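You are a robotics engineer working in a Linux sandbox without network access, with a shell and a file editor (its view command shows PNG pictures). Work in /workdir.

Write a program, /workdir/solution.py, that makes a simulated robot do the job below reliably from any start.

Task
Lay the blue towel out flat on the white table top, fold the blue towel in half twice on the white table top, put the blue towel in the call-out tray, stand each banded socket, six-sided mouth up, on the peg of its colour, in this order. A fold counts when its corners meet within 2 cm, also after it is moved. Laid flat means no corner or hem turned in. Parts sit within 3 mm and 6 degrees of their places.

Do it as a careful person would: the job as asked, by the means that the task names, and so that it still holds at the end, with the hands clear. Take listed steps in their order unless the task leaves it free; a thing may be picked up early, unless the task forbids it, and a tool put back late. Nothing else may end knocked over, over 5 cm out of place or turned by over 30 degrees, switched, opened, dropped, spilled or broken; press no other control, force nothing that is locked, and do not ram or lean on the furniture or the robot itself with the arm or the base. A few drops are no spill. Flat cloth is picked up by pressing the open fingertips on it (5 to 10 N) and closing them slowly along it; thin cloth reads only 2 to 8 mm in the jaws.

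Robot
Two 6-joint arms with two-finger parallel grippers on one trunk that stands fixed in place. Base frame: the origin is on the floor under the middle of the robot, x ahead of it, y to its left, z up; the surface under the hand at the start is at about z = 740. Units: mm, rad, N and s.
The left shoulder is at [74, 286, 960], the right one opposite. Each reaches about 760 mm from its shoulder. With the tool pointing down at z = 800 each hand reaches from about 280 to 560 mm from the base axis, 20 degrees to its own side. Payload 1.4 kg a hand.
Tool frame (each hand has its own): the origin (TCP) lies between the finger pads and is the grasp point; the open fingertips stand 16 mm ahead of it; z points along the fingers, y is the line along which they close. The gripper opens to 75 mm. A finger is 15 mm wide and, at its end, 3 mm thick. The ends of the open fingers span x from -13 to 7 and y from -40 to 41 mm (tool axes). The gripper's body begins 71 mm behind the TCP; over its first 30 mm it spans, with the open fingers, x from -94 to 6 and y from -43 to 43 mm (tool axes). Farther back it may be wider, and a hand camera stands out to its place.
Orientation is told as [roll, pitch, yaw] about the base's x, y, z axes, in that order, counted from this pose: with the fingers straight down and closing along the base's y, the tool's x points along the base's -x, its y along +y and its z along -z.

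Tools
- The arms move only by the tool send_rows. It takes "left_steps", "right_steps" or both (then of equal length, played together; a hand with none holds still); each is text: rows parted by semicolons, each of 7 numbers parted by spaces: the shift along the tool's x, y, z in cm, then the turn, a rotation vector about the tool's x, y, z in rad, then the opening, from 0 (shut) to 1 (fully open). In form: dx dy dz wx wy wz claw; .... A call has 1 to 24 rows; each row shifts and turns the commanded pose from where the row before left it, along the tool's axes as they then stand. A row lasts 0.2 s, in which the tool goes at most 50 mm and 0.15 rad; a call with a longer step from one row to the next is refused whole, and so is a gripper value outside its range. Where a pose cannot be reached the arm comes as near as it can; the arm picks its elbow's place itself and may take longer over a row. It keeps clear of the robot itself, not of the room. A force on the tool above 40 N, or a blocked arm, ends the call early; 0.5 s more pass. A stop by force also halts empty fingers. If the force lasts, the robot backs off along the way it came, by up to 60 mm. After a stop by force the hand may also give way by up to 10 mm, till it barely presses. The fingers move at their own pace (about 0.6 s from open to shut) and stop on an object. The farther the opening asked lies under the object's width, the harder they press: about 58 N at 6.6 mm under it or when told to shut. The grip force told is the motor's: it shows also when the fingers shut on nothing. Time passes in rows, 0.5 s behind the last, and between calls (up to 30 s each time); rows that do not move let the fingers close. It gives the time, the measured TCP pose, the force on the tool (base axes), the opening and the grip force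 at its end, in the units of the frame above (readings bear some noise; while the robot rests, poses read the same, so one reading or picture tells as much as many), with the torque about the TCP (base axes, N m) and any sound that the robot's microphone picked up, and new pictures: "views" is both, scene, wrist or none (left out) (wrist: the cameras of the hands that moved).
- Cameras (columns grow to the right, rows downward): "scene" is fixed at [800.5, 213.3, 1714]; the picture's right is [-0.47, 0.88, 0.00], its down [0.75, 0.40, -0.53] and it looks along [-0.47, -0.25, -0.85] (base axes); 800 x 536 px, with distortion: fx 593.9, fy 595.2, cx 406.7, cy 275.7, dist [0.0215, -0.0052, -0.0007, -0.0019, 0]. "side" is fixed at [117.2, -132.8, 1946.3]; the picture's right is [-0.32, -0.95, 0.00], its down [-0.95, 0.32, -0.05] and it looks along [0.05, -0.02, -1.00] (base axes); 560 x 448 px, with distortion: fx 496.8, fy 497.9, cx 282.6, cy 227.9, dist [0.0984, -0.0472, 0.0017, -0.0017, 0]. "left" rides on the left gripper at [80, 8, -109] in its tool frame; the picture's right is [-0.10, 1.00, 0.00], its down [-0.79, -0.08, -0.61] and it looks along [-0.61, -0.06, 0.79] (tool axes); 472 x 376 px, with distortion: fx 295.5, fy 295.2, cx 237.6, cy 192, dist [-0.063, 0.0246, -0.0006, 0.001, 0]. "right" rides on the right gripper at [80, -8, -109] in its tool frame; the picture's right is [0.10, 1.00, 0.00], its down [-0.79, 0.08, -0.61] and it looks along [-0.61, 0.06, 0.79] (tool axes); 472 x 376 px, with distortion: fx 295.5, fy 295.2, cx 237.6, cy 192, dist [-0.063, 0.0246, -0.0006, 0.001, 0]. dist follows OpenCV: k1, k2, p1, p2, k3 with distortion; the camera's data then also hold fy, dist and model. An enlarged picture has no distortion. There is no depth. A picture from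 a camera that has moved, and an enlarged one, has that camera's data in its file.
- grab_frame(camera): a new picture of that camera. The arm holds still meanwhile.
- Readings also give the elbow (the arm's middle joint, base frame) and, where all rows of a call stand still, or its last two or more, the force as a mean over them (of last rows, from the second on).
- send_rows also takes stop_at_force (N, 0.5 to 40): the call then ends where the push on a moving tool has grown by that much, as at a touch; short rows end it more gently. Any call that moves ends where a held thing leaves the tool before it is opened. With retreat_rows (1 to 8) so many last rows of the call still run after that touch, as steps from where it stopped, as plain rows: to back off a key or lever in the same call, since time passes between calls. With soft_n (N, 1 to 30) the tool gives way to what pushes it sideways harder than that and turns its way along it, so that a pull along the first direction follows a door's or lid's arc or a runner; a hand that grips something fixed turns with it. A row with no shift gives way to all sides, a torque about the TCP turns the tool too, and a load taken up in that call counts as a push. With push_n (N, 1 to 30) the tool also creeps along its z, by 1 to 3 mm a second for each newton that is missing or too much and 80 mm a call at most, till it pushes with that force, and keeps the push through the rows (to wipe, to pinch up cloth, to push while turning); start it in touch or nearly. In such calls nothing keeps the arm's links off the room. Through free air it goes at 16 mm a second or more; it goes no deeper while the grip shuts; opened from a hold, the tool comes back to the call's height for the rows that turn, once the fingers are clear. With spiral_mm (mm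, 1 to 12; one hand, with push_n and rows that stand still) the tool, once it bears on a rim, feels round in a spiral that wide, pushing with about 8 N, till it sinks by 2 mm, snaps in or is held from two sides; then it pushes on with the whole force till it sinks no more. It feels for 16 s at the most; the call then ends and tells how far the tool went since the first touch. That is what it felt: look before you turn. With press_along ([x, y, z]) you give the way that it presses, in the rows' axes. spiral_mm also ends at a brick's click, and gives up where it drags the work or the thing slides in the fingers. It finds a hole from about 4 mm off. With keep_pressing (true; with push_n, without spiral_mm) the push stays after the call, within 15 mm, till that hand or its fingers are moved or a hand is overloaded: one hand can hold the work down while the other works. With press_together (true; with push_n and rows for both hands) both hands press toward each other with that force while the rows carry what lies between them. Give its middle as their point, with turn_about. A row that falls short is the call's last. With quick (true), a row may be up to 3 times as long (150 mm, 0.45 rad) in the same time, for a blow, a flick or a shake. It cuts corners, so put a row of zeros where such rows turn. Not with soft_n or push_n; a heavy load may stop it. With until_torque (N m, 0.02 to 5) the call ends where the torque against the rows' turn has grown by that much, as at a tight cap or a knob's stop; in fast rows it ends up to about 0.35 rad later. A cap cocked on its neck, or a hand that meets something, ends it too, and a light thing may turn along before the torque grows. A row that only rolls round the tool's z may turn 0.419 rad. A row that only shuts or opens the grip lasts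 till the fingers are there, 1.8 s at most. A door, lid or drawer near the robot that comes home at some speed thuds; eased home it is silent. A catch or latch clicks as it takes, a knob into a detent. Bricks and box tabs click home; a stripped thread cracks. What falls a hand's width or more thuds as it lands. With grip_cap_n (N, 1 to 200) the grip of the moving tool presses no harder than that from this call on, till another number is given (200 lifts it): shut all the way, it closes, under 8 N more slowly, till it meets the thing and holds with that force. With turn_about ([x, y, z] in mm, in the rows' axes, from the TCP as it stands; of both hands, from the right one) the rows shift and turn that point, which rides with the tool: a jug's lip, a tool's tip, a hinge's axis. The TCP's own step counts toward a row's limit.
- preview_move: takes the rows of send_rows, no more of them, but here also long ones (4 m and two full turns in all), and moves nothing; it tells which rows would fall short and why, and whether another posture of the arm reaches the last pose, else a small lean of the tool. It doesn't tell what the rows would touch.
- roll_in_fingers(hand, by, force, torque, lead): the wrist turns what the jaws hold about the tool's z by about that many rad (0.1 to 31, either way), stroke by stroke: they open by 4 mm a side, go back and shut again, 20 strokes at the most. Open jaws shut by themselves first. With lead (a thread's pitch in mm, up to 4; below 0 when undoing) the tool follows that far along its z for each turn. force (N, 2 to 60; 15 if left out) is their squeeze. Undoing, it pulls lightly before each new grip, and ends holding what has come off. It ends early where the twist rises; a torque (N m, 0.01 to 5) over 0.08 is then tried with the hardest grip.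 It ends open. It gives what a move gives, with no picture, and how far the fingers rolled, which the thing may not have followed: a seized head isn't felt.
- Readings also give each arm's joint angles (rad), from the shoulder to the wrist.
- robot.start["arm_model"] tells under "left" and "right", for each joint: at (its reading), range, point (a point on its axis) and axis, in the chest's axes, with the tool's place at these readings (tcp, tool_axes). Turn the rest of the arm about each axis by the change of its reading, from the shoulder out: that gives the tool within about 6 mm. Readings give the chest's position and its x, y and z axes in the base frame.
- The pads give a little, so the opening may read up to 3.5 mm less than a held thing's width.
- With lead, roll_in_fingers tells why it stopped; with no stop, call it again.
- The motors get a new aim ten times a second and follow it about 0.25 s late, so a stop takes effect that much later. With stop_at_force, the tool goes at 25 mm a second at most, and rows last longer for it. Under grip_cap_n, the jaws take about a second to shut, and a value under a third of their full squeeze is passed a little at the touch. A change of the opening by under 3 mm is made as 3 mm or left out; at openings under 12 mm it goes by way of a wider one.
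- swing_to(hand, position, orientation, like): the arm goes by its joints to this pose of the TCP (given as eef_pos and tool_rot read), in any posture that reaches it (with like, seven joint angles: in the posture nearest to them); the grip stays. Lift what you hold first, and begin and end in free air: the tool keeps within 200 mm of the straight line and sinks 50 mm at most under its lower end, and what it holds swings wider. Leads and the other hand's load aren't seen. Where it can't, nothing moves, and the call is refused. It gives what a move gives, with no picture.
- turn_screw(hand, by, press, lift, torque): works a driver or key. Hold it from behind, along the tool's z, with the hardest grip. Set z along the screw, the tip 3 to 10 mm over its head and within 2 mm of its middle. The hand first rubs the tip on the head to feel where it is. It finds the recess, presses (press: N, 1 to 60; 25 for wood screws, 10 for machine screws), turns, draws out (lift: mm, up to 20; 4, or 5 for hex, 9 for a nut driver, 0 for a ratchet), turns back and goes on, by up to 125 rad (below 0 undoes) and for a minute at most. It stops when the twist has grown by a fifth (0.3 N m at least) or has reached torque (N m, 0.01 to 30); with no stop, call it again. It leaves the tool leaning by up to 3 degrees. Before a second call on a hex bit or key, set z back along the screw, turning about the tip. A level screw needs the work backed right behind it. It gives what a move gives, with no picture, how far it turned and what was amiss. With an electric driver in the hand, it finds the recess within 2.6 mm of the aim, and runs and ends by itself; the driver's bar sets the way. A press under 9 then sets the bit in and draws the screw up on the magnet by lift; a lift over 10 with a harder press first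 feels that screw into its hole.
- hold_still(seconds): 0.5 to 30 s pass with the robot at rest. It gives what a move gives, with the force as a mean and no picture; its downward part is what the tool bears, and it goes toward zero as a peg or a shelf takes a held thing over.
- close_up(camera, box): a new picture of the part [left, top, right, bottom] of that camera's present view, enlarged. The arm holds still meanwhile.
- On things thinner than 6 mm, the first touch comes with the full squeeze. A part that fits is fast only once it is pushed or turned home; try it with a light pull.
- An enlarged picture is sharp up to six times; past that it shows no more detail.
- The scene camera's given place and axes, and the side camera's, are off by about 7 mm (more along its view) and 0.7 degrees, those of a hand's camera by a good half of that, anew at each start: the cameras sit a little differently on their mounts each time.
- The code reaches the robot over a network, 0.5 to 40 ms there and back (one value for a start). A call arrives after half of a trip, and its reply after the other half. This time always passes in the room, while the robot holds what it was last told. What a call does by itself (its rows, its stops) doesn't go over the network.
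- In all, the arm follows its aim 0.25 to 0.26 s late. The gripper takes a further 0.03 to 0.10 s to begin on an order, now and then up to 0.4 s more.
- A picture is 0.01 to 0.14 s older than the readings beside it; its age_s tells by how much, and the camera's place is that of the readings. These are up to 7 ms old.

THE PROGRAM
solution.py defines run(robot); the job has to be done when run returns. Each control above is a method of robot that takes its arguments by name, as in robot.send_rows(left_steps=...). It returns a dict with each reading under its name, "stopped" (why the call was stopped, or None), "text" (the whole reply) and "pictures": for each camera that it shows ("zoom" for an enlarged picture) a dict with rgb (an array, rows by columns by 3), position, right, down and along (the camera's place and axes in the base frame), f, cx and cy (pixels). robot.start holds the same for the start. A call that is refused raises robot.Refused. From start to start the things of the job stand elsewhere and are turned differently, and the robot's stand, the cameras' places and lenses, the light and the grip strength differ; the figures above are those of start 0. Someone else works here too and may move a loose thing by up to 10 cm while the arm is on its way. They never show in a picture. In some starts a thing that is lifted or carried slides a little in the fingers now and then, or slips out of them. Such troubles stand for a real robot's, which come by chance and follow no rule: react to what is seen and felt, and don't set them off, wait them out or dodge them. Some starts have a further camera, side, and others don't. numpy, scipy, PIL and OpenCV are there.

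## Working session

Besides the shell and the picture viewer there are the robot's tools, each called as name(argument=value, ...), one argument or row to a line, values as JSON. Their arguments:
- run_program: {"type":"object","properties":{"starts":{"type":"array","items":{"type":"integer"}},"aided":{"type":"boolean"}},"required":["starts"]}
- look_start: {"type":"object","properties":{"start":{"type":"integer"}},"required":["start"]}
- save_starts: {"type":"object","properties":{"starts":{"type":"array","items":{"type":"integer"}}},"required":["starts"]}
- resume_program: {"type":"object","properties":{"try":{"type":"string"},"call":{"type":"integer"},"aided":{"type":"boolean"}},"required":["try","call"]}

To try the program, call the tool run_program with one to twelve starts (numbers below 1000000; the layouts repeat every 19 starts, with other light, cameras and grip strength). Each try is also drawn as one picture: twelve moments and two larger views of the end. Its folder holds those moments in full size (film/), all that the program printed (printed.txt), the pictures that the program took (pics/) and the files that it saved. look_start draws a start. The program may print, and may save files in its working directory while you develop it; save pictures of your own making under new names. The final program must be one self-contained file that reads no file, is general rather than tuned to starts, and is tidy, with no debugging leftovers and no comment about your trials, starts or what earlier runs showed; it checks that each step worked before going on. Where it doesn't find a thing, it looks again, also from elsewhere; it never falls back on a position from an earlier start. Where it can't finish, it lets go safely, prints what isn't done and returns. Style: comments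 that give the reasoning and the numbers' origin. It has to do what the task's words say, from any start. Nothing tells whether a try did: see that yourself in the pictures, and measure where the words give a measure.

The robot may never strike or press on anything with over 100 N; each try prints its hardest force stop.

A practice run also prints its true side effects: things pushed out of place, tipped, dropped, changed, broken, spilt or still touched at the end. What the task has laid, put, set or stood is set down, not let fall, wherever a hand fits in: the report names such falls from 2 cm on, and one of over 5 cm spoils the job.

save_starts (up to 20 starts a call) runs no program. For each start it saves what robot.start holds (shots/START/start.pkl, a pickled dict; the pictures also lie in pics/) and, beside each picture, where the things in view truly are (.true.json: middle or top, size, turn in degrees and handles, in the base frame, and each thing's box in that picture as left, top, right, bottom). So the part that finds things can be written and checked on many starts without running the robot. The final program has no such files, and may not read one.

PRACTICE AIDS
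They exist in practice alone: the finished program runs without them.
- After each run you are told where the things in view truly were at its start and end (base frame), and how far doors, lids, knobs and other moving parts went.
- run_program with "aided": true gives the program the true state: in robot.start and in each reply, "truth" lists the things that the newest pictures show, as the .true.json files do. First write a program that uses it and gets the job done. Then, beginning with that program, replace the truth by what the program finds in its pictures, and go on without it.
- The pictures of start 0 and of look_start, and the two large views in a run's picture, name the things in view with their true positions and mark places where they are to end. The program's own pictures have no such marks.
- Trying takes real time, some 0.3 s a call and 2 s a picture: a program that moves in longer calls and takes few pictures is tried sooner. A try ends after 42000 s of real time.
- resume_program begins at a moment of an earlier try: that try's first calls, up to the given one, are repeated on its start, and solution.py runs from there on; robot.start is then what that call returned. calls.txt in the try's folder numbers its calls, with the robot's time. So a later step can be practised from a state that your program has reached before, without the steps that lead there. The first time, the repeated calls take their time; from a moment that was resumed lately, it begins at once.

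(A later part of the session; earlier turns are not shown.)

```bash
cd /workdir && cat src/10_geometry.py src/20_view.py src/30_rig.py
```

```text
import cv2
import numpy as np
from scipy import ndimage
from scipy.optimize import least_squares, linear_sum_assignment
from scipy.spatial.transform import Rotation

HANDS = ('left', 'right')
UP = np.array([0.0, 0.0, 1.0])
TABLE_Z = 740.0  # given in the task


# ----------------------------------------------------------------------------------------------
# Geometry and the arms' kinematics
# ----------------------------------------------------------------------------------------------

def rot(v):
    """Rotation matrix of a rotation vector."""
    return cv2.Rodrigues(np.asarray(v, float))[0]


def rotvec(R):
    return Rotation.from_matrix(R).as_rotvec()


def unit(v):
    v = np.asarray(v, float)
    return v / max(np.linalg.norm(v), 1e-9)


def dist(a, b):
    """Distance on the table, heights left aside."""
    return np.hypot(*np.moveaxis(np.asarray(a, float)[..., :2] - np.asarray(b, float)[..., :2], -1, 0))


def at_height(p, z):
    p = np.asarray(p, float)
    return np.concatenate([p[..., :2], np.broadcast_to(np.asarray(z, float)[..., None], p.shape[:-1] + (1,))], -1)


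def heading(v):
    return np.arctan2(v[1], v[0])


def toward(angle):
    return np.array([np.cos(angle), np.sin(angle), 0.0])


def wrap(angle):
    return (angle + np.pi) % (2 * np.pi) - np.pi


FINGERS_DOWN = np.diag([-1.0, 1.0, -1.0])


def aim(yaw, lean=0.0):
    """Tool axes with the fingers leaning from straight down toward `yaw`; the jaws close level."""
    return rot([0, 0, yaw]) @ rot([0, -lean, 0]) @ FINGERS_DOWN


# Link lengths and joint ranges as robot.start["arm_model"] gives them. The joints are taken as
# base turn, shoulder, elbow, wrist pitch, wrist yaw and roll.
SHOULDER = {'left': np.array([60.0, 300.0, 960.0]), 'right': np.array([60.0, -300.0, 960.0])}
SHOULDER_OUT, UPPER_ARM, FOREARM, FOREARM_BEND, WRIST = 20.0, 264.0, 252.24, 0.2402, 74.0
WRIST_TO_TCP = np.array([43.6, 0.0, 166.5])
# The elbow is kept 0.25 rad from straight, which costs 4 mm of reach: a stretched arm cannot tell forces.
JOINT_LOW = np.array([-2.58, -1.535, FOREARM_BEND + 0.25, -1.535, -1.535, -2.059])
JOINT_HIGH = np.array([2.58, 2.059, 3.054, 1.535, 1.535, 2.059])


def chain(hand, q):
    """Places of shoulder, elbow, wrist pitch, wrist yaw and TCP, and the tool's axes."""
    R = rot([0, 0, q[0]])
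    points = [SHOULDER[hand] + R[:, 0] * SHOULDER_OUT]
    for length, pitch in ((UPPER_ARM, q[1]), (FOREARM, q[1] + q[2] - FOREARM_BEND), (WRIST, q[1] + q[2] + q[3])):
        points.append(points[-1] + length * (np.sin(pitch) * R[:, 0] + np.cos(pitch) * UP))
    R = R @ rot([0, q[1] + q[2] + q[3], 0]) @ rot([-q[4], 0, 0]) @ rot([0, 0, q[5]])
    return np.array(points + [points[-1] + R @ WRIST_TO_TCP]), R


def joints_for(hand, p, R):
    """Closed-form inverse of chain(), elbow up. Out of reach, the elbow comes out past its stop."""
    w = p - R @ WRIST_TO_TCP - SHOULDER[hand]
    turn = heading(w)
    out, side, z = toward(turn), toward(turn + np.pi / 2), R[:, 2]
    pitch = np.arctan2(z @ out, z[2]) % (2 * np.pi)
    r, h = w @ out - SHOULDER_OUT - WRIST * np.sin(pitch), w[2] - WRIST * np.cos(pitch)
    c = (r * r + h * h - UPPER_ARM ** 2 - FOREARM ** 2) / (2 * UPPER_ARM * FOREARM)
    bend = np.arccos(max(c, -1.0)) if c <= 1 else 1 - c
    shoulder = np.arctan2(r, h) - np.arctan2(FOREARM * np.sin(bend), UPPER_ARM + FOREARM * np.cos(bend))
    x0 = out * np.cos(pitch) - UP * np.sin(pitch)
    return np.array([turn, shoulder, bend + FOREARM_BEND, pitch - shoulder - bend - FOREARM_BEND,
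                     np.arcsin(np.clip(z @ side, -1, 1)), np.arctan2(R[:, 0] @ np.cross(z, x0), R[:, 0] @ x0)])


class Arm:
    """Converts between what the motors read and where the hand truly is.

    The task says that the two differ by millimetres and 2 to 6 degrees. That is modelled by a zero
    error of each joint, sag of the three pitch joints in step with the hand's lever about them,
    a shift of the whole arm and an error of the camera's mount. `error` holds these 18 numbers.
    """
    SPREAD = np.r_[0.02, 0.02, 0.02, 0.05, 0.05, 0.05,  # joint zeros, rad
                   0.02, 0.02, 0.02,                    # sag, rad per metre of lever
                   2.0, 2.0, 2.0,                       # shift, mm
                   3.0, 3.0, 4.0, 0.006, 0.006, 0.006]  # mount: "a good half" of 7 mm and 0.7 degrees
    USUAL = np.r_[np.zeros(6), 0.02, 0.02, 0.02, np.zeros(9)]

    def __init__(self, hand, start):
        self.hand = hand
        self.error = self.USUAL.copy()
        p, R = self.read(start)
        view = View(start['pictures'][hand])
        self.mount = R.T @ (view.p - p), R.T @ view.R

    def read(self, reply):
        return (np.array(reply[self.hand + '_eef_pos'], float),
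                Rotation.from_euler('xyz', reply[self.hand + '_tool_rot']).as_matrix() @ FINGERS_DOWN)

    def joint_error(self, q, error):
        points, _ = chain(self.hand, q)
        levers = (points[4] - points[:3]) @ toward(q[0]) / 1000
        return error[:6] + np.r_[0, error[6:9] * levers, 0, 0]

    def true_pose(self, q, error=None):
        error = self.error if error is None else error
        points, R = chain(self.hand, q + self.joint_error(q, error))
        return points[4] + error[9:12], R

    def motor_joints(self, p, R):
        q = joints_for(self.hand, p - self.error[9:12], R)
        return q - self.joint_error(q - self.error[:6], self.error)

    def room(self, p, R):
        """How far (rad) the nearest joint stays from its stop; below zero the pose is out of reach."""
        q = self.motor_joints(p, R)
        return min((q - JOINT_LOW).min(), (JOINT_HIGH - q).min())

    def camera_in_tool(self, error=None):
        error = self.error if error is None else error
        return self.mount[0] + error[12:15], rot(error[15:18]) @ self.mount[1]

    def camera_pose(self, q, error=None):
        p, R = self.true_pose(q, error)
        place, axes = self.camera_in_tool(error)
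        return p + R @ place, R @ axes


# ----------------------------------------------------------------------------------------------
# Pictures
# ----------------------------------------------------------------------------------------------

class View:
    """A picture with its lens and its camera's pose (the reported one, unless another is given)."""

    def __init__(self, picture, p=None, R=None):
        self.picture = picture
        self.rgb = picture['rgb']
        self.size = np.array(self.rgb.shape[1::-1])
        self.focal = np.array([picture['f'], picture.get('fy', picture['f'])])
        self.centre = np.array([picture['cx'], picture['cy']])
        self.lens = np.asarray(picture.get('dist', np.zeros(5)), float)
        if R is None:
            p = np.array(picture['position'], float)
            R = Rotation.from_matrix(np.stack([picture[k] for k in ('right', 'down', 'along')], 1)).as_matrix()
        self.p, self.R = p, R

    def moved(self, step, about):
        """The same picture as if taken from a pose shifted by step[:3] and turned by step[3:]."""
        Q = rot(step[3:])
        return View(self.picture, about + Q @ (self.p - about) + step[:3], Q @ self.R)

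    def pixels(self, points):
        d = (np.asarray(points, float) - self.p) @ self.R
        z = np.maximum(d[..., 2], 1.0)
        x, y = d[..., 0] / z, d[..., 1] / z
        if self.lens.any():
            k1, k2, p1, p2, _ = self.lens
            r2 = np.minimum(x * x + y * y, 1.5)  # the polynomial folds back far outside the picture
            k = 1 + k1 * r2 + k2 * r2 * r2
            x, y = x * k + 2 * p1 * x * y + p2 * (r2 + 2 * x * x), y * k + p1 * (r2 + 2 * y * y) + 2 * p2 * x * y
        return np.stack([x, y], -1) * self.focal + self.centre

    def shows(self, points, border=0):
        uv = self.pixels(points)
        return ((uv >= border) & (uv <= self.size - 1 - border)).all(-1)

    def rays(self, pixels):
        xy = (np.asarray(pixels, float) - self.centre) / self.focal
        if self.lens.any():
            xy = cv2.undistortPoints(xy.reshape(-1, 1, 2), np.eye(3), self.lens).reshape(xy.shape)
        return np.concatenate([xy, np.ones_like(xy[..., :1])], -1) @ self.R.T

    def on_level(self, pixels, z):
        """Where the pixels' rays meet the level plane at height z."""
        d = self.rays(pixels)
        return self.p + d * ((z - self.p[2]) / np.minimum(d[..., 2], -1e-3))[..., None]

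    def sample(self, points, image=None):
        """The image's values (colours, unless another image is given) at points; NaN outside."""
        uv = self.pixels(points).astype(np.float32)
        shape = uv.shape[:-1]
        uv = uv.reshape(shape[0], -1, 2)
        image = np.asarray(self.rgb if image is None else image, np.float32)
        out = cv2.remap(image, uv[..., 0], uv[..., 1], cv2.INTER_LINEAR, borderValue=(np.nan,) * 4)
        return out.reshape(shape + image.shape[2:])


class Plan:
    """A square grid on a level plane, for pictures resampled as seen from straight above."""

    def __init__(self, centre, half, cell):
        self.cell = cell
        self.count = int(2 * half / cell) + 1
        self.origin = np.asarray(centre, float) - [half, half, 0]

    def points(self):
        steps = np.arange(self.count) * self.cell
        x, y = np.meshgrid(steps, steps)
        return self.origin + np.stack([x, y, np.zeros_like(x)], -1)

    def place(self, cells):
        return at_height(np.asarray(cells, float) * self.cell + self.origin[:2], self.origin[2])

    def cells(self, points):
        return (np.asarray(points, float)[..., :2] - self.origin[:2]) / self.cell


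# ----------------------------------------------------------------------------------------------
# Moving and looking, in the true frame
# ----------------------------------------------------------------------------------------------

class GiveUp(Exception):
    """The job cannot be carried on; the text says why."""


FULL_OPENING = 75.0
FINGER_END = np.array([-3.0, 0.0, 16.0])  # middle of the fingers' ends in the tool frame (task)
FINGER_APEX = np.array([[6.0, -39.3, 16.0], [6.0, 39.3, 16.0]])  # the open fingers' corners nearest the camera
ROWS_PER_CALL = 24
ROW_TURN = 0.12  # rad a row, under the 0.15 allowed
CHEST = np.array([[-130.0, -430.0, 780.0], [150.0, 430.0, 850.0]])  # the block that bears the arms, from pictures
# Points on the gripper's body (task), on the wrist behind it and on the camera's case, in the tool frame.
HAND_HULL = np.array([(x, y, z) for xs, ys, zs in (((-94, -37, 20), (-45, 0, 45), (-71, -101)), ((-85, 0), (-40, 40), (-140, -200)),
                                                   ((66, 97), (-24, 24), (-95, -125))) for x in xs for y in ys for z in zs], float)


def chest_gap(points):
    return np.linalg.norm(np.maximum(np.maximum(CHEST[0] - points, points - CHEST[1]), 0), axis=-1)


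def yaw_of(R):
    return heading(np.cross(R[:, 1], UP))


def hull(tip, R):
    return tip + (HAND_HULL - FINGER_END) @ R.T


class Rig:
    """The robot with calibrated poses. A hand's pose is (place of the fingers' end, tool axes)."""

    def __init__(self, robot):
        self.robot = robot
        self.reply = robot.start
        self.arms = {hand: Arm(hand, robot.start) for hand in HANDS}
        self.fixed = {name: View(picture) for name, picture in robot.start['pictures'].items() if name not in HANDS}
        self.lenses = {name: View(picture) for name, picture in robot.start['pictures'].items()}
        self.jaws = {hand: FULL_OPENING for hand in HANDS}
        self.ground = lambda points: TABLE_Z  # height of what stands under the points, once that is known

    def call(self, control, **arguments):
        reply = getattr(self.robot, control)(**arguments)
        if 'left_eef_pos' in reply:
            self.reply = reply
        return reply

    def joints(self, hand):
        return joints_for(hand, *self.arms[hand].read(self.reply))

    def pose(self, hand):
        p, R = self.arms[hand].true_pose(self.joints(hand))
        return p + R @ FINGER_END, R

    def tip(self, hand):
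        return self.pose(hand)[0]

    def axes(self, hand):
        return self.pose(hand)[1]

    def opening(self, hand):
        return self.reply[hand + '_opening']

    def joints_at(self, hand, tip, R):
        return self.arms[hand].motor_joints(tip - R @ FINGER_END, R)

    def room(self, hand, tip, R):
        """How freely the hand takes the pose: rad to a joint's stop, with 100 mm to chest or table counted as 1."""
        points = hull(tip, R)
        mast = dist(tip - 257 * R[:, 2], [0, 0]) - 130  # the wrist must stay off the post between the shoulders
        gap = min(chest_gap(np.vstack([points, tip])).min() - 5, (points[:, 2] - self.ground(points)).min(), mast)
        return min(self.arms[hand].room(tip - R @ FINGER_END, R), gap / 100)

    def body(self, hand, tip, R):
        """Points all along the arm and round the hand."""
        points, _ = chain(hand, self.joints_at(hand, tip, R))
        return np.vstack([np.linspace(a, b, 5) for a, b in zip(points, points[1:])] + [hull(tip, R)])

    def arm_gap(self, poses):
        """Between the two arms. Under some 45 mm the robot holds them back, and does not tell."""
        left, right = (self.body(hand, *(poses.get(hand) or self.pose(hand))) for hand in HANDS)
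        return np.linalg.norm(left[:, None] - right, axis=-1).min()

    def leg(self, hand, begin, end, count):
        """Motor joints along a straight line, or along an even joint move if the line leaves the reach."""
        (p0, R0), (p1, R1) = begin, end
        parts = np.arange(1, count + 1) / count
        turn = rotvec(R0.T @ R1)
        line = np.array([self.joints_at(hand, p0 + s * (p1 - p0), R0 @ rot(s * turn)) for s in parts])
        first = self.joints_at(hand, p0, R0)
        jumps = np.abs(np.diff(np.vstack([first, line]), axis=0)).max()
        if (line > JOINT_LOW).all() and (line < JOINT_HIGH).all() and jumps < 0.5:
            return line
        return first + parts[:, None] * (np.clip(line[-1], JOINT_LOW + 0.02, JOINT_HIGH - 0.02) - first)

    def move(self, paths, speed=200.0, rest=0, **options):
        """Leads the hands through their poses together, at `speed` mm a second at most.

        Each move starts from the measured pose, so what the soft joints fell short of before is
        made good. Returns the last reply; its "stopped" tells if the move ended early.
        """
        paths = {hand: [self.pose(hand)] + [self.within_reach(hand, *pose, margin=0.0) for pose in path] for hand, path in paths.items()}
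        poses = {hand: [self.arms[hand].read(self.reply)] for hand in paths}
        scale = 3 if options.get('quick') else 1
        for k in range(1, max(map(len, paths.values()))):
            ends = {hand: (path[min(k - 1, len(path) - 1)], path[min(k, len(path) - 1)]) for hand, path in paths.items()}
            count, over = 1, max(max(np.linalg.norm(b[0] - a[0]) / (0.2 * speed),
                                     np.linalg.norm(rotvec(a[1].T @ b[1])) / ROW_TURN / scale) for a, b in ends.values())
            while True:
                count = max(1, int(np.ceil(count * over)))
                legs = {hand: [(points[4], R) for points, R in (chain(hand, q) for q in self.leg(hand, *ends[hand], count))]
                        for hand in paths}
                over = max(max(np.linalg.norm(b[0] - a[0]) / 49, np.linalg.norm(rotvec(a[1].T @ b[1])) / 0.147) / scale
                           for hand in paths for a, b in zip(poses[hand][-1:] + legs[hand], legs[hand]))
                if over <= 1:
                    break
            for hand in paths:
                poses[hand] += legs[hand]
        rows = {hand: [np.r_[a[1].T @ (b[0] - a[0]) / 10, rotvec(a[1].T @ b[1]), self.jaws[hand] / FULL_OPENING]
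                       for a, b in zip(chain_, chain_[1:] + chain_[-1:] * rest)] for hand, chain_ in poses.items()}
        return self.send(rows, **options)

    def send(self, rows, **options):
        count = len(next(iter(rows.values())))
        for first in range(0, count, ROWS_PER_CALL):
            steps = {hand + '_steps': ';'.join(' '.join('%.5f' % v for v in row) for row in part[first:first + ROWS_PER_CALL])
                     for hand, part in rows.items()}
            reply = self.call('send_rows', **steps, **options)
            if reply['stopped']:
                break
        return reply

    def go(self, hand, tip, R=None, **options):
        return self.move({hand: [(np.asarray(tip, float), self.axes(hand) if R is None else R)]}, **options)

    def shift(self, hands, by, **options):
        hands = [hands] if isinstance(hands, str) else hands
        return self.move({hand: [(self.tip(hand) + by, self.axes(hand))] for hand in hands}, **options)

    def set_jaws(self, hands, openings, **options):
        """One row for each opening (mm) while the hands stand still."""
        hands = [hands] if isinstance(hands, str) else hands
        self.jaws.update({hand: openings[-1] for hand in hands})
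        return self.send({hand: [np.r_[np.zeros(6), o / FULL_OPENING] for o in openings] for hand in hands}, **options)

    def camera_pose(self, name):
        if name in HANDS:
            return self.arms[name].camera_pose(self.joints(name))
        return self.fixed[name].p, self.fixed[name].R

    def look(self, name):
        picture = self.call('grab_frame', camera=name)['pictures'][name]
        return View(picture, *self.camera_pose(name))

    def outlook(self, name):
        """The camera's present pose and lens, without taking a picture."""
        return View(self.lenses[name].picture, *self.camera_pose(name))

    def look_at(self, name, points):
        """An enlarged picture that just holds the points, as far as the camera covers them."""
        whole = self.outlook(name)
        uv = np.clip(whole.pixels(points).reshape(-1, 2), 0, whole.size)
        share = np.clip((np.ptp(uv, axis=0) / whole.size).max(), 1 / 6, 1)  # sharp up to six times (task)
        half = share * whole.size / 2
        middle = np.clip((uv.min(0) + uv.max(0)) / 2, half, whole.size - half)
        box = [int(v) for v in np.r_[middle - half, middle + half]]
        picture = self.call('close_up', camera=name, box=box)['pictures']['zoom']
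        return View(picture, *self.camera_pose(name))

    def parked(self, hand):
        """Swung out to its own side, a hand hides nothing of the table from the fixed cameras."""
        yaw = 1.6 if hand == 'left' else -1.6
        return at_height(SHOULDER[hand] + 260 * toward(yaw), 950), aim(yaw)

    def park(self, hands=HANDS):
        """Parks the hands together, and one by one if they stop each other."""
        for group in [hands] + [[hand] for hand in hands] * 2:
            away = [hand for hand in group if np.linalg.norm(self.tip(hand) - self.parked(hand)[0]) > 30]
            if away:
                self.jaws.update({hand: FULL_OPENING for hand in away})
                self.move({hand: self.way_to(hand, *self.parked(hand)) for hand in away}, speed=240)

    def way_to(self, hand, tip, R, over=TABLE_Z + 130):
        """Poses that rise, travel and sink. The default height clears even the crumpled towel.

        The travel keeps on an arc round the shoulder, as a straight line could cut the chest.
        """
        now, R0 = self.pose(hand)
        way = []
        if now[2] < over - 15:
            way.append(self.within_reach(hand, at_height(now, over), R0))
        a, b = now - SHOULDER[hand], tip - SHOULDER[hand]
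        if abs(wrap(heading(b) - heading(a))) > 0.9:
            q = (self.joints_at(hand, *(way[-1] if way else (now, R0)))
                 + self.joints_at(hand, *self.within_reach(hand, at_height(tip, max(over, tip[2])), R))) / 2
            p, middle = self.arms[hand].true_pose(q)
            way.append((p + middle @ FINGER_END, middle))
        if tip[2] < over - 15:
            way.append(self.within_reach(hand, at_height(tip, over), R))
        return way + [(tip, R)]

    def within_reach(self, hand, tip, R, margin=0.08):
        """The pose itself, or one with the fingers leaning outward, then raised, then drawn in, as little as needed."""
        outward = unit(at_height(tip - SHOULDER[hand], 0))
        for short in (0, 25, 50, 100):
            for rise in range(0, 100, 12):
                for lean in np.arange(0, 1.5, 0.05):
                    pose = tip + rise * UP - short * outward, rot(np.cross(outward, UP) * lean) @ R
                    if self.room(hand, *pose) > margin:
                        return pose
        return tip, R

    def reached(self, hand, tip):
        return np.linalg.norm(self.tip(hand) - tip) < 15  # the soft joints rest up to a centimetre off (task)

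    def clear_of_fingers(self, hand, view, points):
        """Which points the hand's camera sees past its open fingers."""
        place, axes = self.arms[hand].camera_in_tool()
        sight = (points - view.p) @ view.R @ axes.T
        # Where the sight lines pass the fingers' face that is turned to the camera.
        _, y, z = np.moveaxis(place + sight * ((FINGER_APEX[0, 0] - place[0]) / np.minimum(sight[..., :1], -1e-3)), -1, 0)
        return view.shows(points) & ((z > 24) | ((np.abs(y) < 32) & (z > -30)))

    def carry_poses(self, hand, points, yaw):
        """Poses through the points with one yaw, as near to the wanted one as the arm allows."""
        best = (np.inf, None)
        for turn in sorted(np.arange(-3.0, 3.1, 0.2), key=abs):
            poses = [self.within_reach(hand, point, aim(yaw + turn)) for point in points]
            miss = max(np.linalg.norm(pose[0] - point) + 1000 * (self.room(hand, *pose) < 0.05) for pose, point in zip(poses, points))
            best = min(best, (miss + 25 * abs(turn), poses), key=lambda choice: choice[0])
            if best[0] <= 25 * abs(turn) + 5:
                break
        return best[1]

    def least_lean(self, hand, points, yaw):
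        """The least lean with which level jaws reach all the points, or None."""
        for lean in list(np.arange(0, 0.85, 0.05)) + [-0.1, -0.2, -0.3]:
            if all(self.room(hand, point, aim(yaw, lean)) > 0.06 for point in points):
                return lean
        return None
```

```bash
cd /workdir && cat src/40_rail.py src/45_table.py
```

```text
# ----------------------------------------------------------------------------------------------
# The tray's peg rail, and calibration on it
# ----------------------------------------------------------------------------------------------

# The rail's frame: origin on the middle disc, x toward the tray's bay, y toward the red end.
# Its measures (mm) and colours were taken from close-ups of the tray.
COLOURS = ('red', 'blue', 'green', 'yellow', 'purple', 'orange', 'white', 'black', 'pink')
DISC_RGB = np.array([(220, 70, 60), (80, 130, 220), (70, 190, 110), (240, 225, 110), (160, 110, 215),
                     (235, 140, 80), (240, 240, 240), (60, 60, 62), (235, 130, 205)], float)
RAIL_GREY = 115.0
RAIL_Z = TABLE_Z + 14.0
PEG_PITCH, PEG_RADIUS, PEG_HEIGHT, DISC_RADIUS = 35.1, 4.5, 14.0, 14.45
STRIP_NEAR, STRIP_FAR = -20.7, -37.0  # the white strip with the numbers
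PEGS = np.array([[0.0, (4 - k) * PEG_PITCH, 0.0] for k in range(9)])
TRAY_X, TRAY_Y = (-44.0, 226.0), 165.0
BAY_CENTRE, BAY_HALF = np.array([125.0, 0.0, TABLE_Z + 4 - RAIL_Z]), np.array([95.0, 158.0])


class Rail:
    def __init__(self, x, y, yaw):
        self.origin, self.yaw = np.array([x, y, RAIL_Z]), yaw
        self.R = rot([0, 0, yaw])

    def place(self, local):
        return self.origin + np.asarray(local, float) @ self.R.T

    def local(self, points):
        return (np.asarray(points, float) - self.origin) @ self.R

    def tray_gap(self, points):
        """Distance of points from the tray, on the table."""
        x, y, _ = np.moveaxis(self.local(points), -1, 0)
        return np.hypot(np.maximum(np.maximum(TRAY_X[0] - x, x - TRAY_X[1]), 0), np.maximum(np.abs(y) - TRAY_Y, 0))

    def covers(self, points):
        """Which points lie on the rail, whose blue and purple discs could pass for cloth."""
        x, y, _ = np.moveaxis(self.local(points), -1, 0)
        return (np.abs(x) < 28) & (np.abs(y) < TRAY_Y - 25)

    def seen_from(self, view):
        """The view with its pose told in the rail's frame."""
        return View(view.picture, self.local(view.p), self.R.T @ view.R)


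def chroma(rgb):
    r, g, b = np.moveaxis(rgb, -1, 0)
    return np.stack([r - g, b - g, (r + g + b) / 6], -1).astype(np.float32)


def search_rail(view, around, reach, yaws):
    """Matches a drawing of the rail against the view from above. Returns its score and the rail."""
    cell = 3.0
    plan = Plan(at_height(around, RAIL_Z), reach + 168, cell)
    seen = chroma(np.nan_to_num(view.sample(plan.points()), nan=RAIL_GREY))
    grid = Plan([0, 0, 0], 168, cell).points()
    best = (-1.0, None)
    for yaw in yaws:
        local = grid @ rot([0, 0, yaw])
        drawn = np.full(local.shape, RAIL_GREY)
        drawn[local[..., 0] < STRIP_NEAR] = 215
        for peg, colour in zip(PEGS, DISC_RGB):
            drawn[dist(local, peg) < DISC_RADIUS] = colour
            drawn[dist(local, peg) < PEG_RADIUS] = 50
        inside = (local[..., 0] > STRIP_FAR) & (local[..., 0] < 20) & (np.abs(local[..., 1]) < 158)
        drawn = chroma(drawn)
        drawn = (drawn - drawn[inside].mean(0)) * inside[..., None]
        score = cv2.matchTemplate(seen, drawn, cv2.TM_CCORR) / (drawn ** 2).sum()
        _, top, _, where = cv2.minMaxLoc(score)
        if top > best[0]:
            best = top, Rail(*plan.place(np.array(where) + 168 / cell)[:2], yaw)
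    return best


def rail_outline():
    """Points on the discs' rims and the strip's edge, their normals and the colour step across them."""
    ring = np.array([toward(a) for a in np.linspace(0, 2 * np.pi, 28, endpoint=False)])
    along = np.arange(-150, 151, 6.0)
    points = [peg + DISC_RADIUS * ring for peg in PEGS] + [np.c_[0 * along + STRIP_NEAR, along, 0 * along]]
    normals = [ring] * 9 + [np.tile([-1.0, 0, 0], (len(along), 1))]
    steps = [np.tile(unit(RAIL_GREY - c), (len(ring), 1)) for c in DISC_RGB] + [np.tile(unit([1, 1, 1]), (len(along), 1))]
    return np.vstack(points), np.vstack(normals), np.vstack(steps)


def peak_of(curves, steps):
    """Place (between samples) and height of each curve's highest point."""
    rows = np.arange(len(curves))
    i = np.clip(curves.argmax(1), 1, len(steps) - 2)
    a, b, c = curves[rows, i - 1], curves[rows, i], curves[rows, i + 1]
    return steps[i] + (steps[1] - steps[0]) * np.clip(0.5 * (a - c) / np.minimum(a - 2 * b + c, -1e-6), -1, 1), b


def fit_rail(view, reaches=(6, 4, 2.5, 1.5), spread=(30, 30, 30, 0.1, 0.1, 0.1)):
    """Refines a view's pose in the rail's frame on the rail's edges.

    Returns the view, its pose's covariance and the number of edge points that fit.
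    """
    points, normals, steps = rail_outline()
    zero, spread, total = np.zeros(3), np.array(spread, float), np.zeros(6)
    for reach in reaches:
        across = np.arange(-reach - 1, reach + 1.01, 0.25)
        profile = (view.sample(points[:, None] + normals[:, None] * across[:, None]) * steps[:, None]).sum(-1)
        slope = np.nan_to_num(ndimage.gaussian_filter1d(profile, 2.5, order=1, axis=1))[:, 4:-4]
        offset, strength = peak_of(slope, across[4:-4])
        ok = (strength > 2.0) & (np.abs(offset) < reach - 0.3)
        found = points[ok] + normals[ok] * offset[ok, None]
        pixels = view.pixels(found)
        tangent = view.pixels(found + 0.5 * np.cross(UP, normals[ok])) - pixels
        normal = tangent[:, ::-1] * [1, -1] / np.maximum(np.linalg.norm(tangent, axis=1, keepdims=True), 1e-9)
        grain = max(0.4, 0.3 * view.focal[0] / np.linalg.norm(view.p))  # 0.4 px, or 0.3 mm if that is more

        def misfit(step):
            off = ((view.moved(step, zero).pixels(points[ok]) - pixels) * normal).sum(1) / grain
            return np.r_[off, (total + step) / spread]

        fit = least_squares(misfit, np.zeros(6), loss='soft_l1' if reach > 3 else 'cauchy', x_scale=spread)
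        view, total = view.moved(fit.x, zero), total + fit.x
    return view, np.linalg.inv(fit.jac.T @ fit.jac + np.diag(spread ** -2)), int((np.abs(fit.fun[:-6]) < 1.5).sum())


def find_finger_apexes(views, expected):
    """The fingers ride with the camera, so their outline is the edge that all of its pictures share."""
    # Outline of the finger on the picture's left, in px from its apex; the other is its mirror image.
    outline = np.array([(-17.7, 20), (-2.5, 1), (-1, 0), (1.5, 0), (3.3, 1), (4.6, 4), (7.2, 20)])
    apexes = []
    for (u, v), mirror in zip(np.round(expected).astype(int), (1, -1)):
        kernel = np.zeros((2, 45 * 8, 45 * 8), np.float32)
        for a, b in zip(outline, outline[1:]):
            outward = unit((b - a)[::-1] * [1, -1]) * [mirror, 1]
            for point in np.linspace(a, b, 8 * int(np.linalg.norm(b - a)), endpoint=False) * [mirror, 1]:
                column, row = np.round(8 * (point + 22.5)).astype(int)
                kernel[:, row, column] += outward * (3 if point[1] < 4 else 1)
        kernel = kernel.reshape(2, 45, 8, 45, 8).sum((2, 4))
        patches = np.log(20.0 + np.array([view.rgb[v - 34:v + 35, u - 34:u + 35].mean(-1) for view in views]))
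        slopes = [np.median(ndimage.gaussian_filter(patches, (0, 0.8, 0.8), order), 0) for order in ((0, 0, 1), (0, 1, 0))]
        score = sum(cv2.matchTemplate(s.astype(np.float32), k, cv2.TM_CCORR) for s, k in zip(slopes, kernel))
        row, column = np.unravel_index(score.argmax(), score.shape)
        steps = np.arange(-12.0, 13)  # the rail alone gives the mount to some 3 mm, or 7 px
        apexes.append([u + peak_of(score[None, row], steps)[0][0], v + peak_of(score.T[None, column], steps)[0][0]])
    return np.array(apexes)


class Calibration:
    """Brings both arms and the fixed cameras into one frame by pictures of the rail."""
    FIXED_SPREAD = np.r_[7.0, 7.0, 10.0, 0.01, 0.01, 0.01]  # in the camera's axes: 7 mm, 0.7 degrees (task)
    # What the arm's model leaves unexplained in one picture: play in the joints, noise of the readings.
    SLACK = np.diag(np.r_[0.7, 0.7, 0.7, 0.004, 0.004, 0.004] ** 2)

    def __init__(self, rig):
        self.rig = rig
        self.rail = None
        self.reported = dict(rig.fixed)
        self.sightings = []
        self.apexes = {}

    def run(self):
        self.rig.park()
        self.rail = self.locate_rail()
        for name in self.rig.fixed:
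            corners = self.rail.place([(x, y, 0) for x in (-70, 50) for y in (-190, 190)])
            self.add(name, self.rig.look_at(name, corners))
        for hand in HANDS:
            self.calibrate(hand)

    def locate_rail(self):
        """Searches the fixed cameras' pictures, then those of the hands from a few places."""
        def views():
            for name in self.rig.fixed:
                yield self.rig.look(name)
            for hand, yaw in (('left', 0.2), ('left', -0.5), ('right', 0.5), ('right', -0.2)):
                self.rig.move({hand: self.rig.way_to(hand, at_height(SHOULDER[hand] + 260 * toward(yaw), 990), aim(yaw, 0.2))})
                yield self.rig.look(hand)
                self.rig.park()

        for view in views():
            score, rail = search_rail(view, [450, 0, 0], 700, np.radians(np.arange(-180, 180, 5)))
            if score > 0.3:
                _, rail = search_rail(view, rail.origin, 30, rail.yaw + np.radians(np.arange(-4, 5)))
                if fit_rail(rail.seen_from(view))[2] > 100:
                    return rail
        raise GiveUp('the tray with its pegs was not found')

    def add(self, name, view):
        """Notes where the view shows the rail, if it shows enough of it."""
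        # In a flat view, the wrist's error of up to 8 degrees stretches the rail, so tilts are tried too.
        across = unit(np.cross(self.rail.origin - view.p, UP))
        tilts = np.arange(-0.15, 0.16, 0.025) if name in HANDS else [0.0]
        tried = [view.moved(np.r_[0, 0, 0, across * tilt], view.p) for tilt in tilts]
        yaws = self.rail.yaw + np.radians(np.arange(-12, 13, 3))
        (score, rail), tilted = max(((search_rail(t, self.rail.origin, 54, yaws), t) for t in tried), key=lambda found: found[0][0])
        fitted, covariance, count = fit_rail(rail.seen_from(tilted), spread=(30, 30, 30, 0.15, 0.15, 0.15))
        if score < 0.2 or count < 150:
            return False
        joints = self.rig.joints(name) if name in HANDS else None
        self.sightings.append((name, joints, fitted, np.linalg.inv(np.linalg.cholesky(4 * covariance + self.SLACK))))
        return True

    def postures(self, hand):
        """Poses that see the rail and differ in each wrist joint and in the arm's stretch."""
        bearing = heading(self.rail.origin - SHOULDER[hand])
        for yaw, lean, tilt, far in ((0.0, 0.1, 0.0, 0), (0.7, 0.0, 0.0, 60), (0.5, 0.55, 0.3, 0), (0.0, 0.75, 0.0, 0),
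                                     (-0.5, 0.45, -0.3, 40), (-0.8, -0.1, 0.0, 0), (0.0, -0.25, 0.0, 90),
                                     (0.3, 0.3, -0.25, 100), (-0.3, 0.6, 0.25, 80)):
            choices = []
            for more in np.arange(0, 0.75, 0.15):
                for turn in (1.0, 0.6, 0.3):
                    R = aim(bearing + yaw * turn, lean + more) @ rot([tilt, 0, 0])
                    sight = R @ unit([-0.4, 0, 0.94])  # through the part of the picture that is clear of the fingers
                    for span in np.arange(250.0, 520, 30):
                        camera = self.rail.origin - sight * (span + far)
                        tip = camera + R @ (FINGER_END - self.rig.arms[hand].mount[0])
                        if min(tip[2], camera[2] - 40) > TABLE_Z + 135 and min(camera[0], tip[0] - 40) > 190 \
                                and self.rig.room(hand, tip, R) > 0.15:
                            choices.append((span + 300 * more - 200 * turn, tip, R))
                            break
            if choices:
                yield min(choices, key=lambda choice: choice[0])[1:]

    def calibrate(self, hand):
        rig, views, good = self.rig, [], 0
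        for pose in self.postures(hand):
            rig.move({hand: rig.way_to(hand, *pose)}, speed=240, rest=1)
            views.append(rig.look(hand))
            if self.add(hand, views[-1]):
                good += 1
                self.solve()
            if good == 7:
                break
        if good < 3:
            raise GiveUp('the %s hand could not be calibrated on the peg rail' % hand)
        lens = View(views[0].picture, *rig.arms[hand].camera_in_tool())
        self.apexes[hand] = find_finger_apexes(views, lens.pixels(FINGER_APEX))
        self.solve()
        rig.park([hand])

    def fixed_pose(self, name, error):
        view = self.reported[name]
        return view.p + view.R @ error[:3], view.R @ rot(error[3:])

    def solve(self):
        arms, names = self.rig.arms, list(self.reported)
        usual = np.r_[self.rail.origin[:2], self.rail.yaw, Arm.USUAL, Arm.USUAL, np.zeros(6 * len(names))]
        spread = np.r_[100, 100, 0.3, Arm.SPREAD, Arm.SPREAD, np.tile(self.FIXED_SPREAD, len(names))]

        def unpack(x):
            parts = np.split(usual + x * spread, np.cumsum([3, 18, 18] + [6] * len(names))[:-1])
            return Rail(*parts[0]), dict(zip(HANDS + tuple(names), parts[1:]))

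        def misfit(x):
            rail, errors = unpack(x)
            out = [x]
            for name, joints, fitted, weight in self.sightings:
                p, R = arms[name].camera_pose(joints, errors[name]) if name in HANDS else self.fixed_pose(name, errors[name])
                Q = rail.R.T @ R @ fitted.R.T
                off = weight @ np.r_[rail.local(p) - Q @ fitted.p, cv2.Rodrigues(Q)[0].ravel()]
                out.append(off / (1 + (off @ off) / 25) ** 0.25)  # a false sighting must not rule the fit
            for hand, apexes in self.apexes.items():
                lens = View(self.rig.lenses[hand].picture, *arms[hand].camera_in_tool(errors[hand]))
                off = (lens.pixels(FINGER_APEX) - apexes) / 0.8
                out.append((off / (1 + (off * off).sum(1, keepdims=True) / 9) ** 0.25).ravel())
            return np.concatenate(out)

        self.rail, errors = unpack(least_squares(misfit, np.zeros(len(usual)), max_nfev=15).x)
        for hand in HANDS:
            arms[hand].error = errors[hand]
        for name in names:
            self.rig.fixed[name] = View(self.reported[name].picture, *self.fixed_pose(name, errors[name]))


# ----------------------------------------------------------------------------------------------
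# The room on the table
# ----------------------------------------------------------------------------------------------

class TableEdge:
    """The table's front edge: the one long line before the tray that all views put in the same place."""

    def __init__(self, rail, views):
        """`views` have their poses in the rail's frame."""
        across, along = np.arange(-380.0, -80), np.arange(-420.0, 200, 8)
        best = (-1.0, 0.0, 0.0)
        for slant in np.arange(-0.2, 0.201, 0.01):  # the tray may stand some 10 degrees askew
            points = at_height(np.stack(np.broadcast_arrays(across + slant * along[:, None], along[:, None]), -1), TABLE_Z - RAIL_Z)
            votes = 0
            for view in views:
                light = np.log(20 + view.sample(points).mean(-1))
                slope = np.abs(ndimage.gaussian_filter1d(light, 1.5, order=1, axis=1))
                line = np.nan_to_num(np.minimum(slope, 0.015)).mean(0)
                votes = votes + ndimage.maximum_filter1d(line - ndimage.median_filter(line, 31), 5)
            votes = votes * (np.abs(across - across.mean()) < 130)  # the filters fail at the ends
            best = max(best, (votes.max(), across[votes.argmax()], slant))
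        self.point = rail.place([best[1], 0, 0])
        self.inward = rail.R @ unit([1, -best[2], 0])

    def depth(self, points):
        return (np.asarray(points, float) - self.point) @ self.inward


class Lane:
    """Where the towel is laid out: from its near left corner, `out` runs away from the robot and
    `side` to the right. The left hand holds the left end, the right hand the right end."""

    def __init__(self, rail, edge, sockets):
        x, y, yaw = (a.reshape(-1, 1) for a in np.meshgrid(np.arange(195.0, 400, 10), np.arange(-450.0, 450, 10),
                                                           np.arange(-0.6, 0.61, 0.05)))
        origin = np.c_[x, y, 0 * x + CLOTH_Z]
        out, side = np.c_[np.cos(yaw), np.sin(yaw), 0 * x], np.c_[np.sin(yaw), -np.cos(yaw), 0 * x]
        near_left, far_left = origin, origin + TOWEL_SHORT * out
        near_right, far_right = near_left + TOWEL_DIAGONAL * side, far_left + TOWEL_DIAGONAL * side
        corners = np.array([near_left, far_left, near_right, far_right])
        beside = np.abs(rail.local(corners)[..., 1]).min(0) - TRAY_Y
        one_side = np.ptp(np.sign(rail.local(corners)[..., 1]), axis=0) == 0
        # 45 mm before the chest leaves room for the gripper's body over the near hem.
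        fits = one_side & (beside > 55) & (edge.depth(corners).min(0) > 30) & (corners[..., 0].min(0) >= CHEST[1, 0] + 45)
        # The near corners are pinched, which takes 100 mm more of the reach than letting go does.
        strain = np.max([dist(near_left, SHOULDER['left']) + 100, dist(far_left, SHOULDER['left']),
                         dist(near_right, SHOULDER['right']) + 60, dist(far_right, SHOULDER['right']), dist(far_left, SHOULDER['right'])], 0)
        cost = np.maximum(strain, 560) + 0.1 * strain + 60 * np.abs(yaw[:, 0]) + 1e4 * ~fits
        for socket in sockets:  # one that stands in the way has to be moved first
            cost = cost + 15 * (self.gap_of(socket - origin, out, side) < SOCKET_BERTH)
        best = cost.argmin()
        if not fits[best]:
            raise GiveUp('there is no room on the table to lay the towel out')
        self.origin, self.out, self.side = origin[best], out[best], side[best]

    @staticmethod
    def gap_of(offset, out, side):
        u, v = (offset * out).sum(-1), (offset * side).sum(-1)
        return np.hypot(u - np.clip(u, 0, TOWEL_SHORT), v - np.clip(v, 0, TOWEL_DIAGONAL))

    def gap(self, points):
        return self.gap_of(points - self.origin, self.out, self.side)

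    def place(self, out, side, height=0.0):
        return self.origin + out * self.out + side * self.side + height * UP


SOCKET_BERTH = 65.0  # between a socket's middle and the cloth, as the hanging towel swings and flares
```

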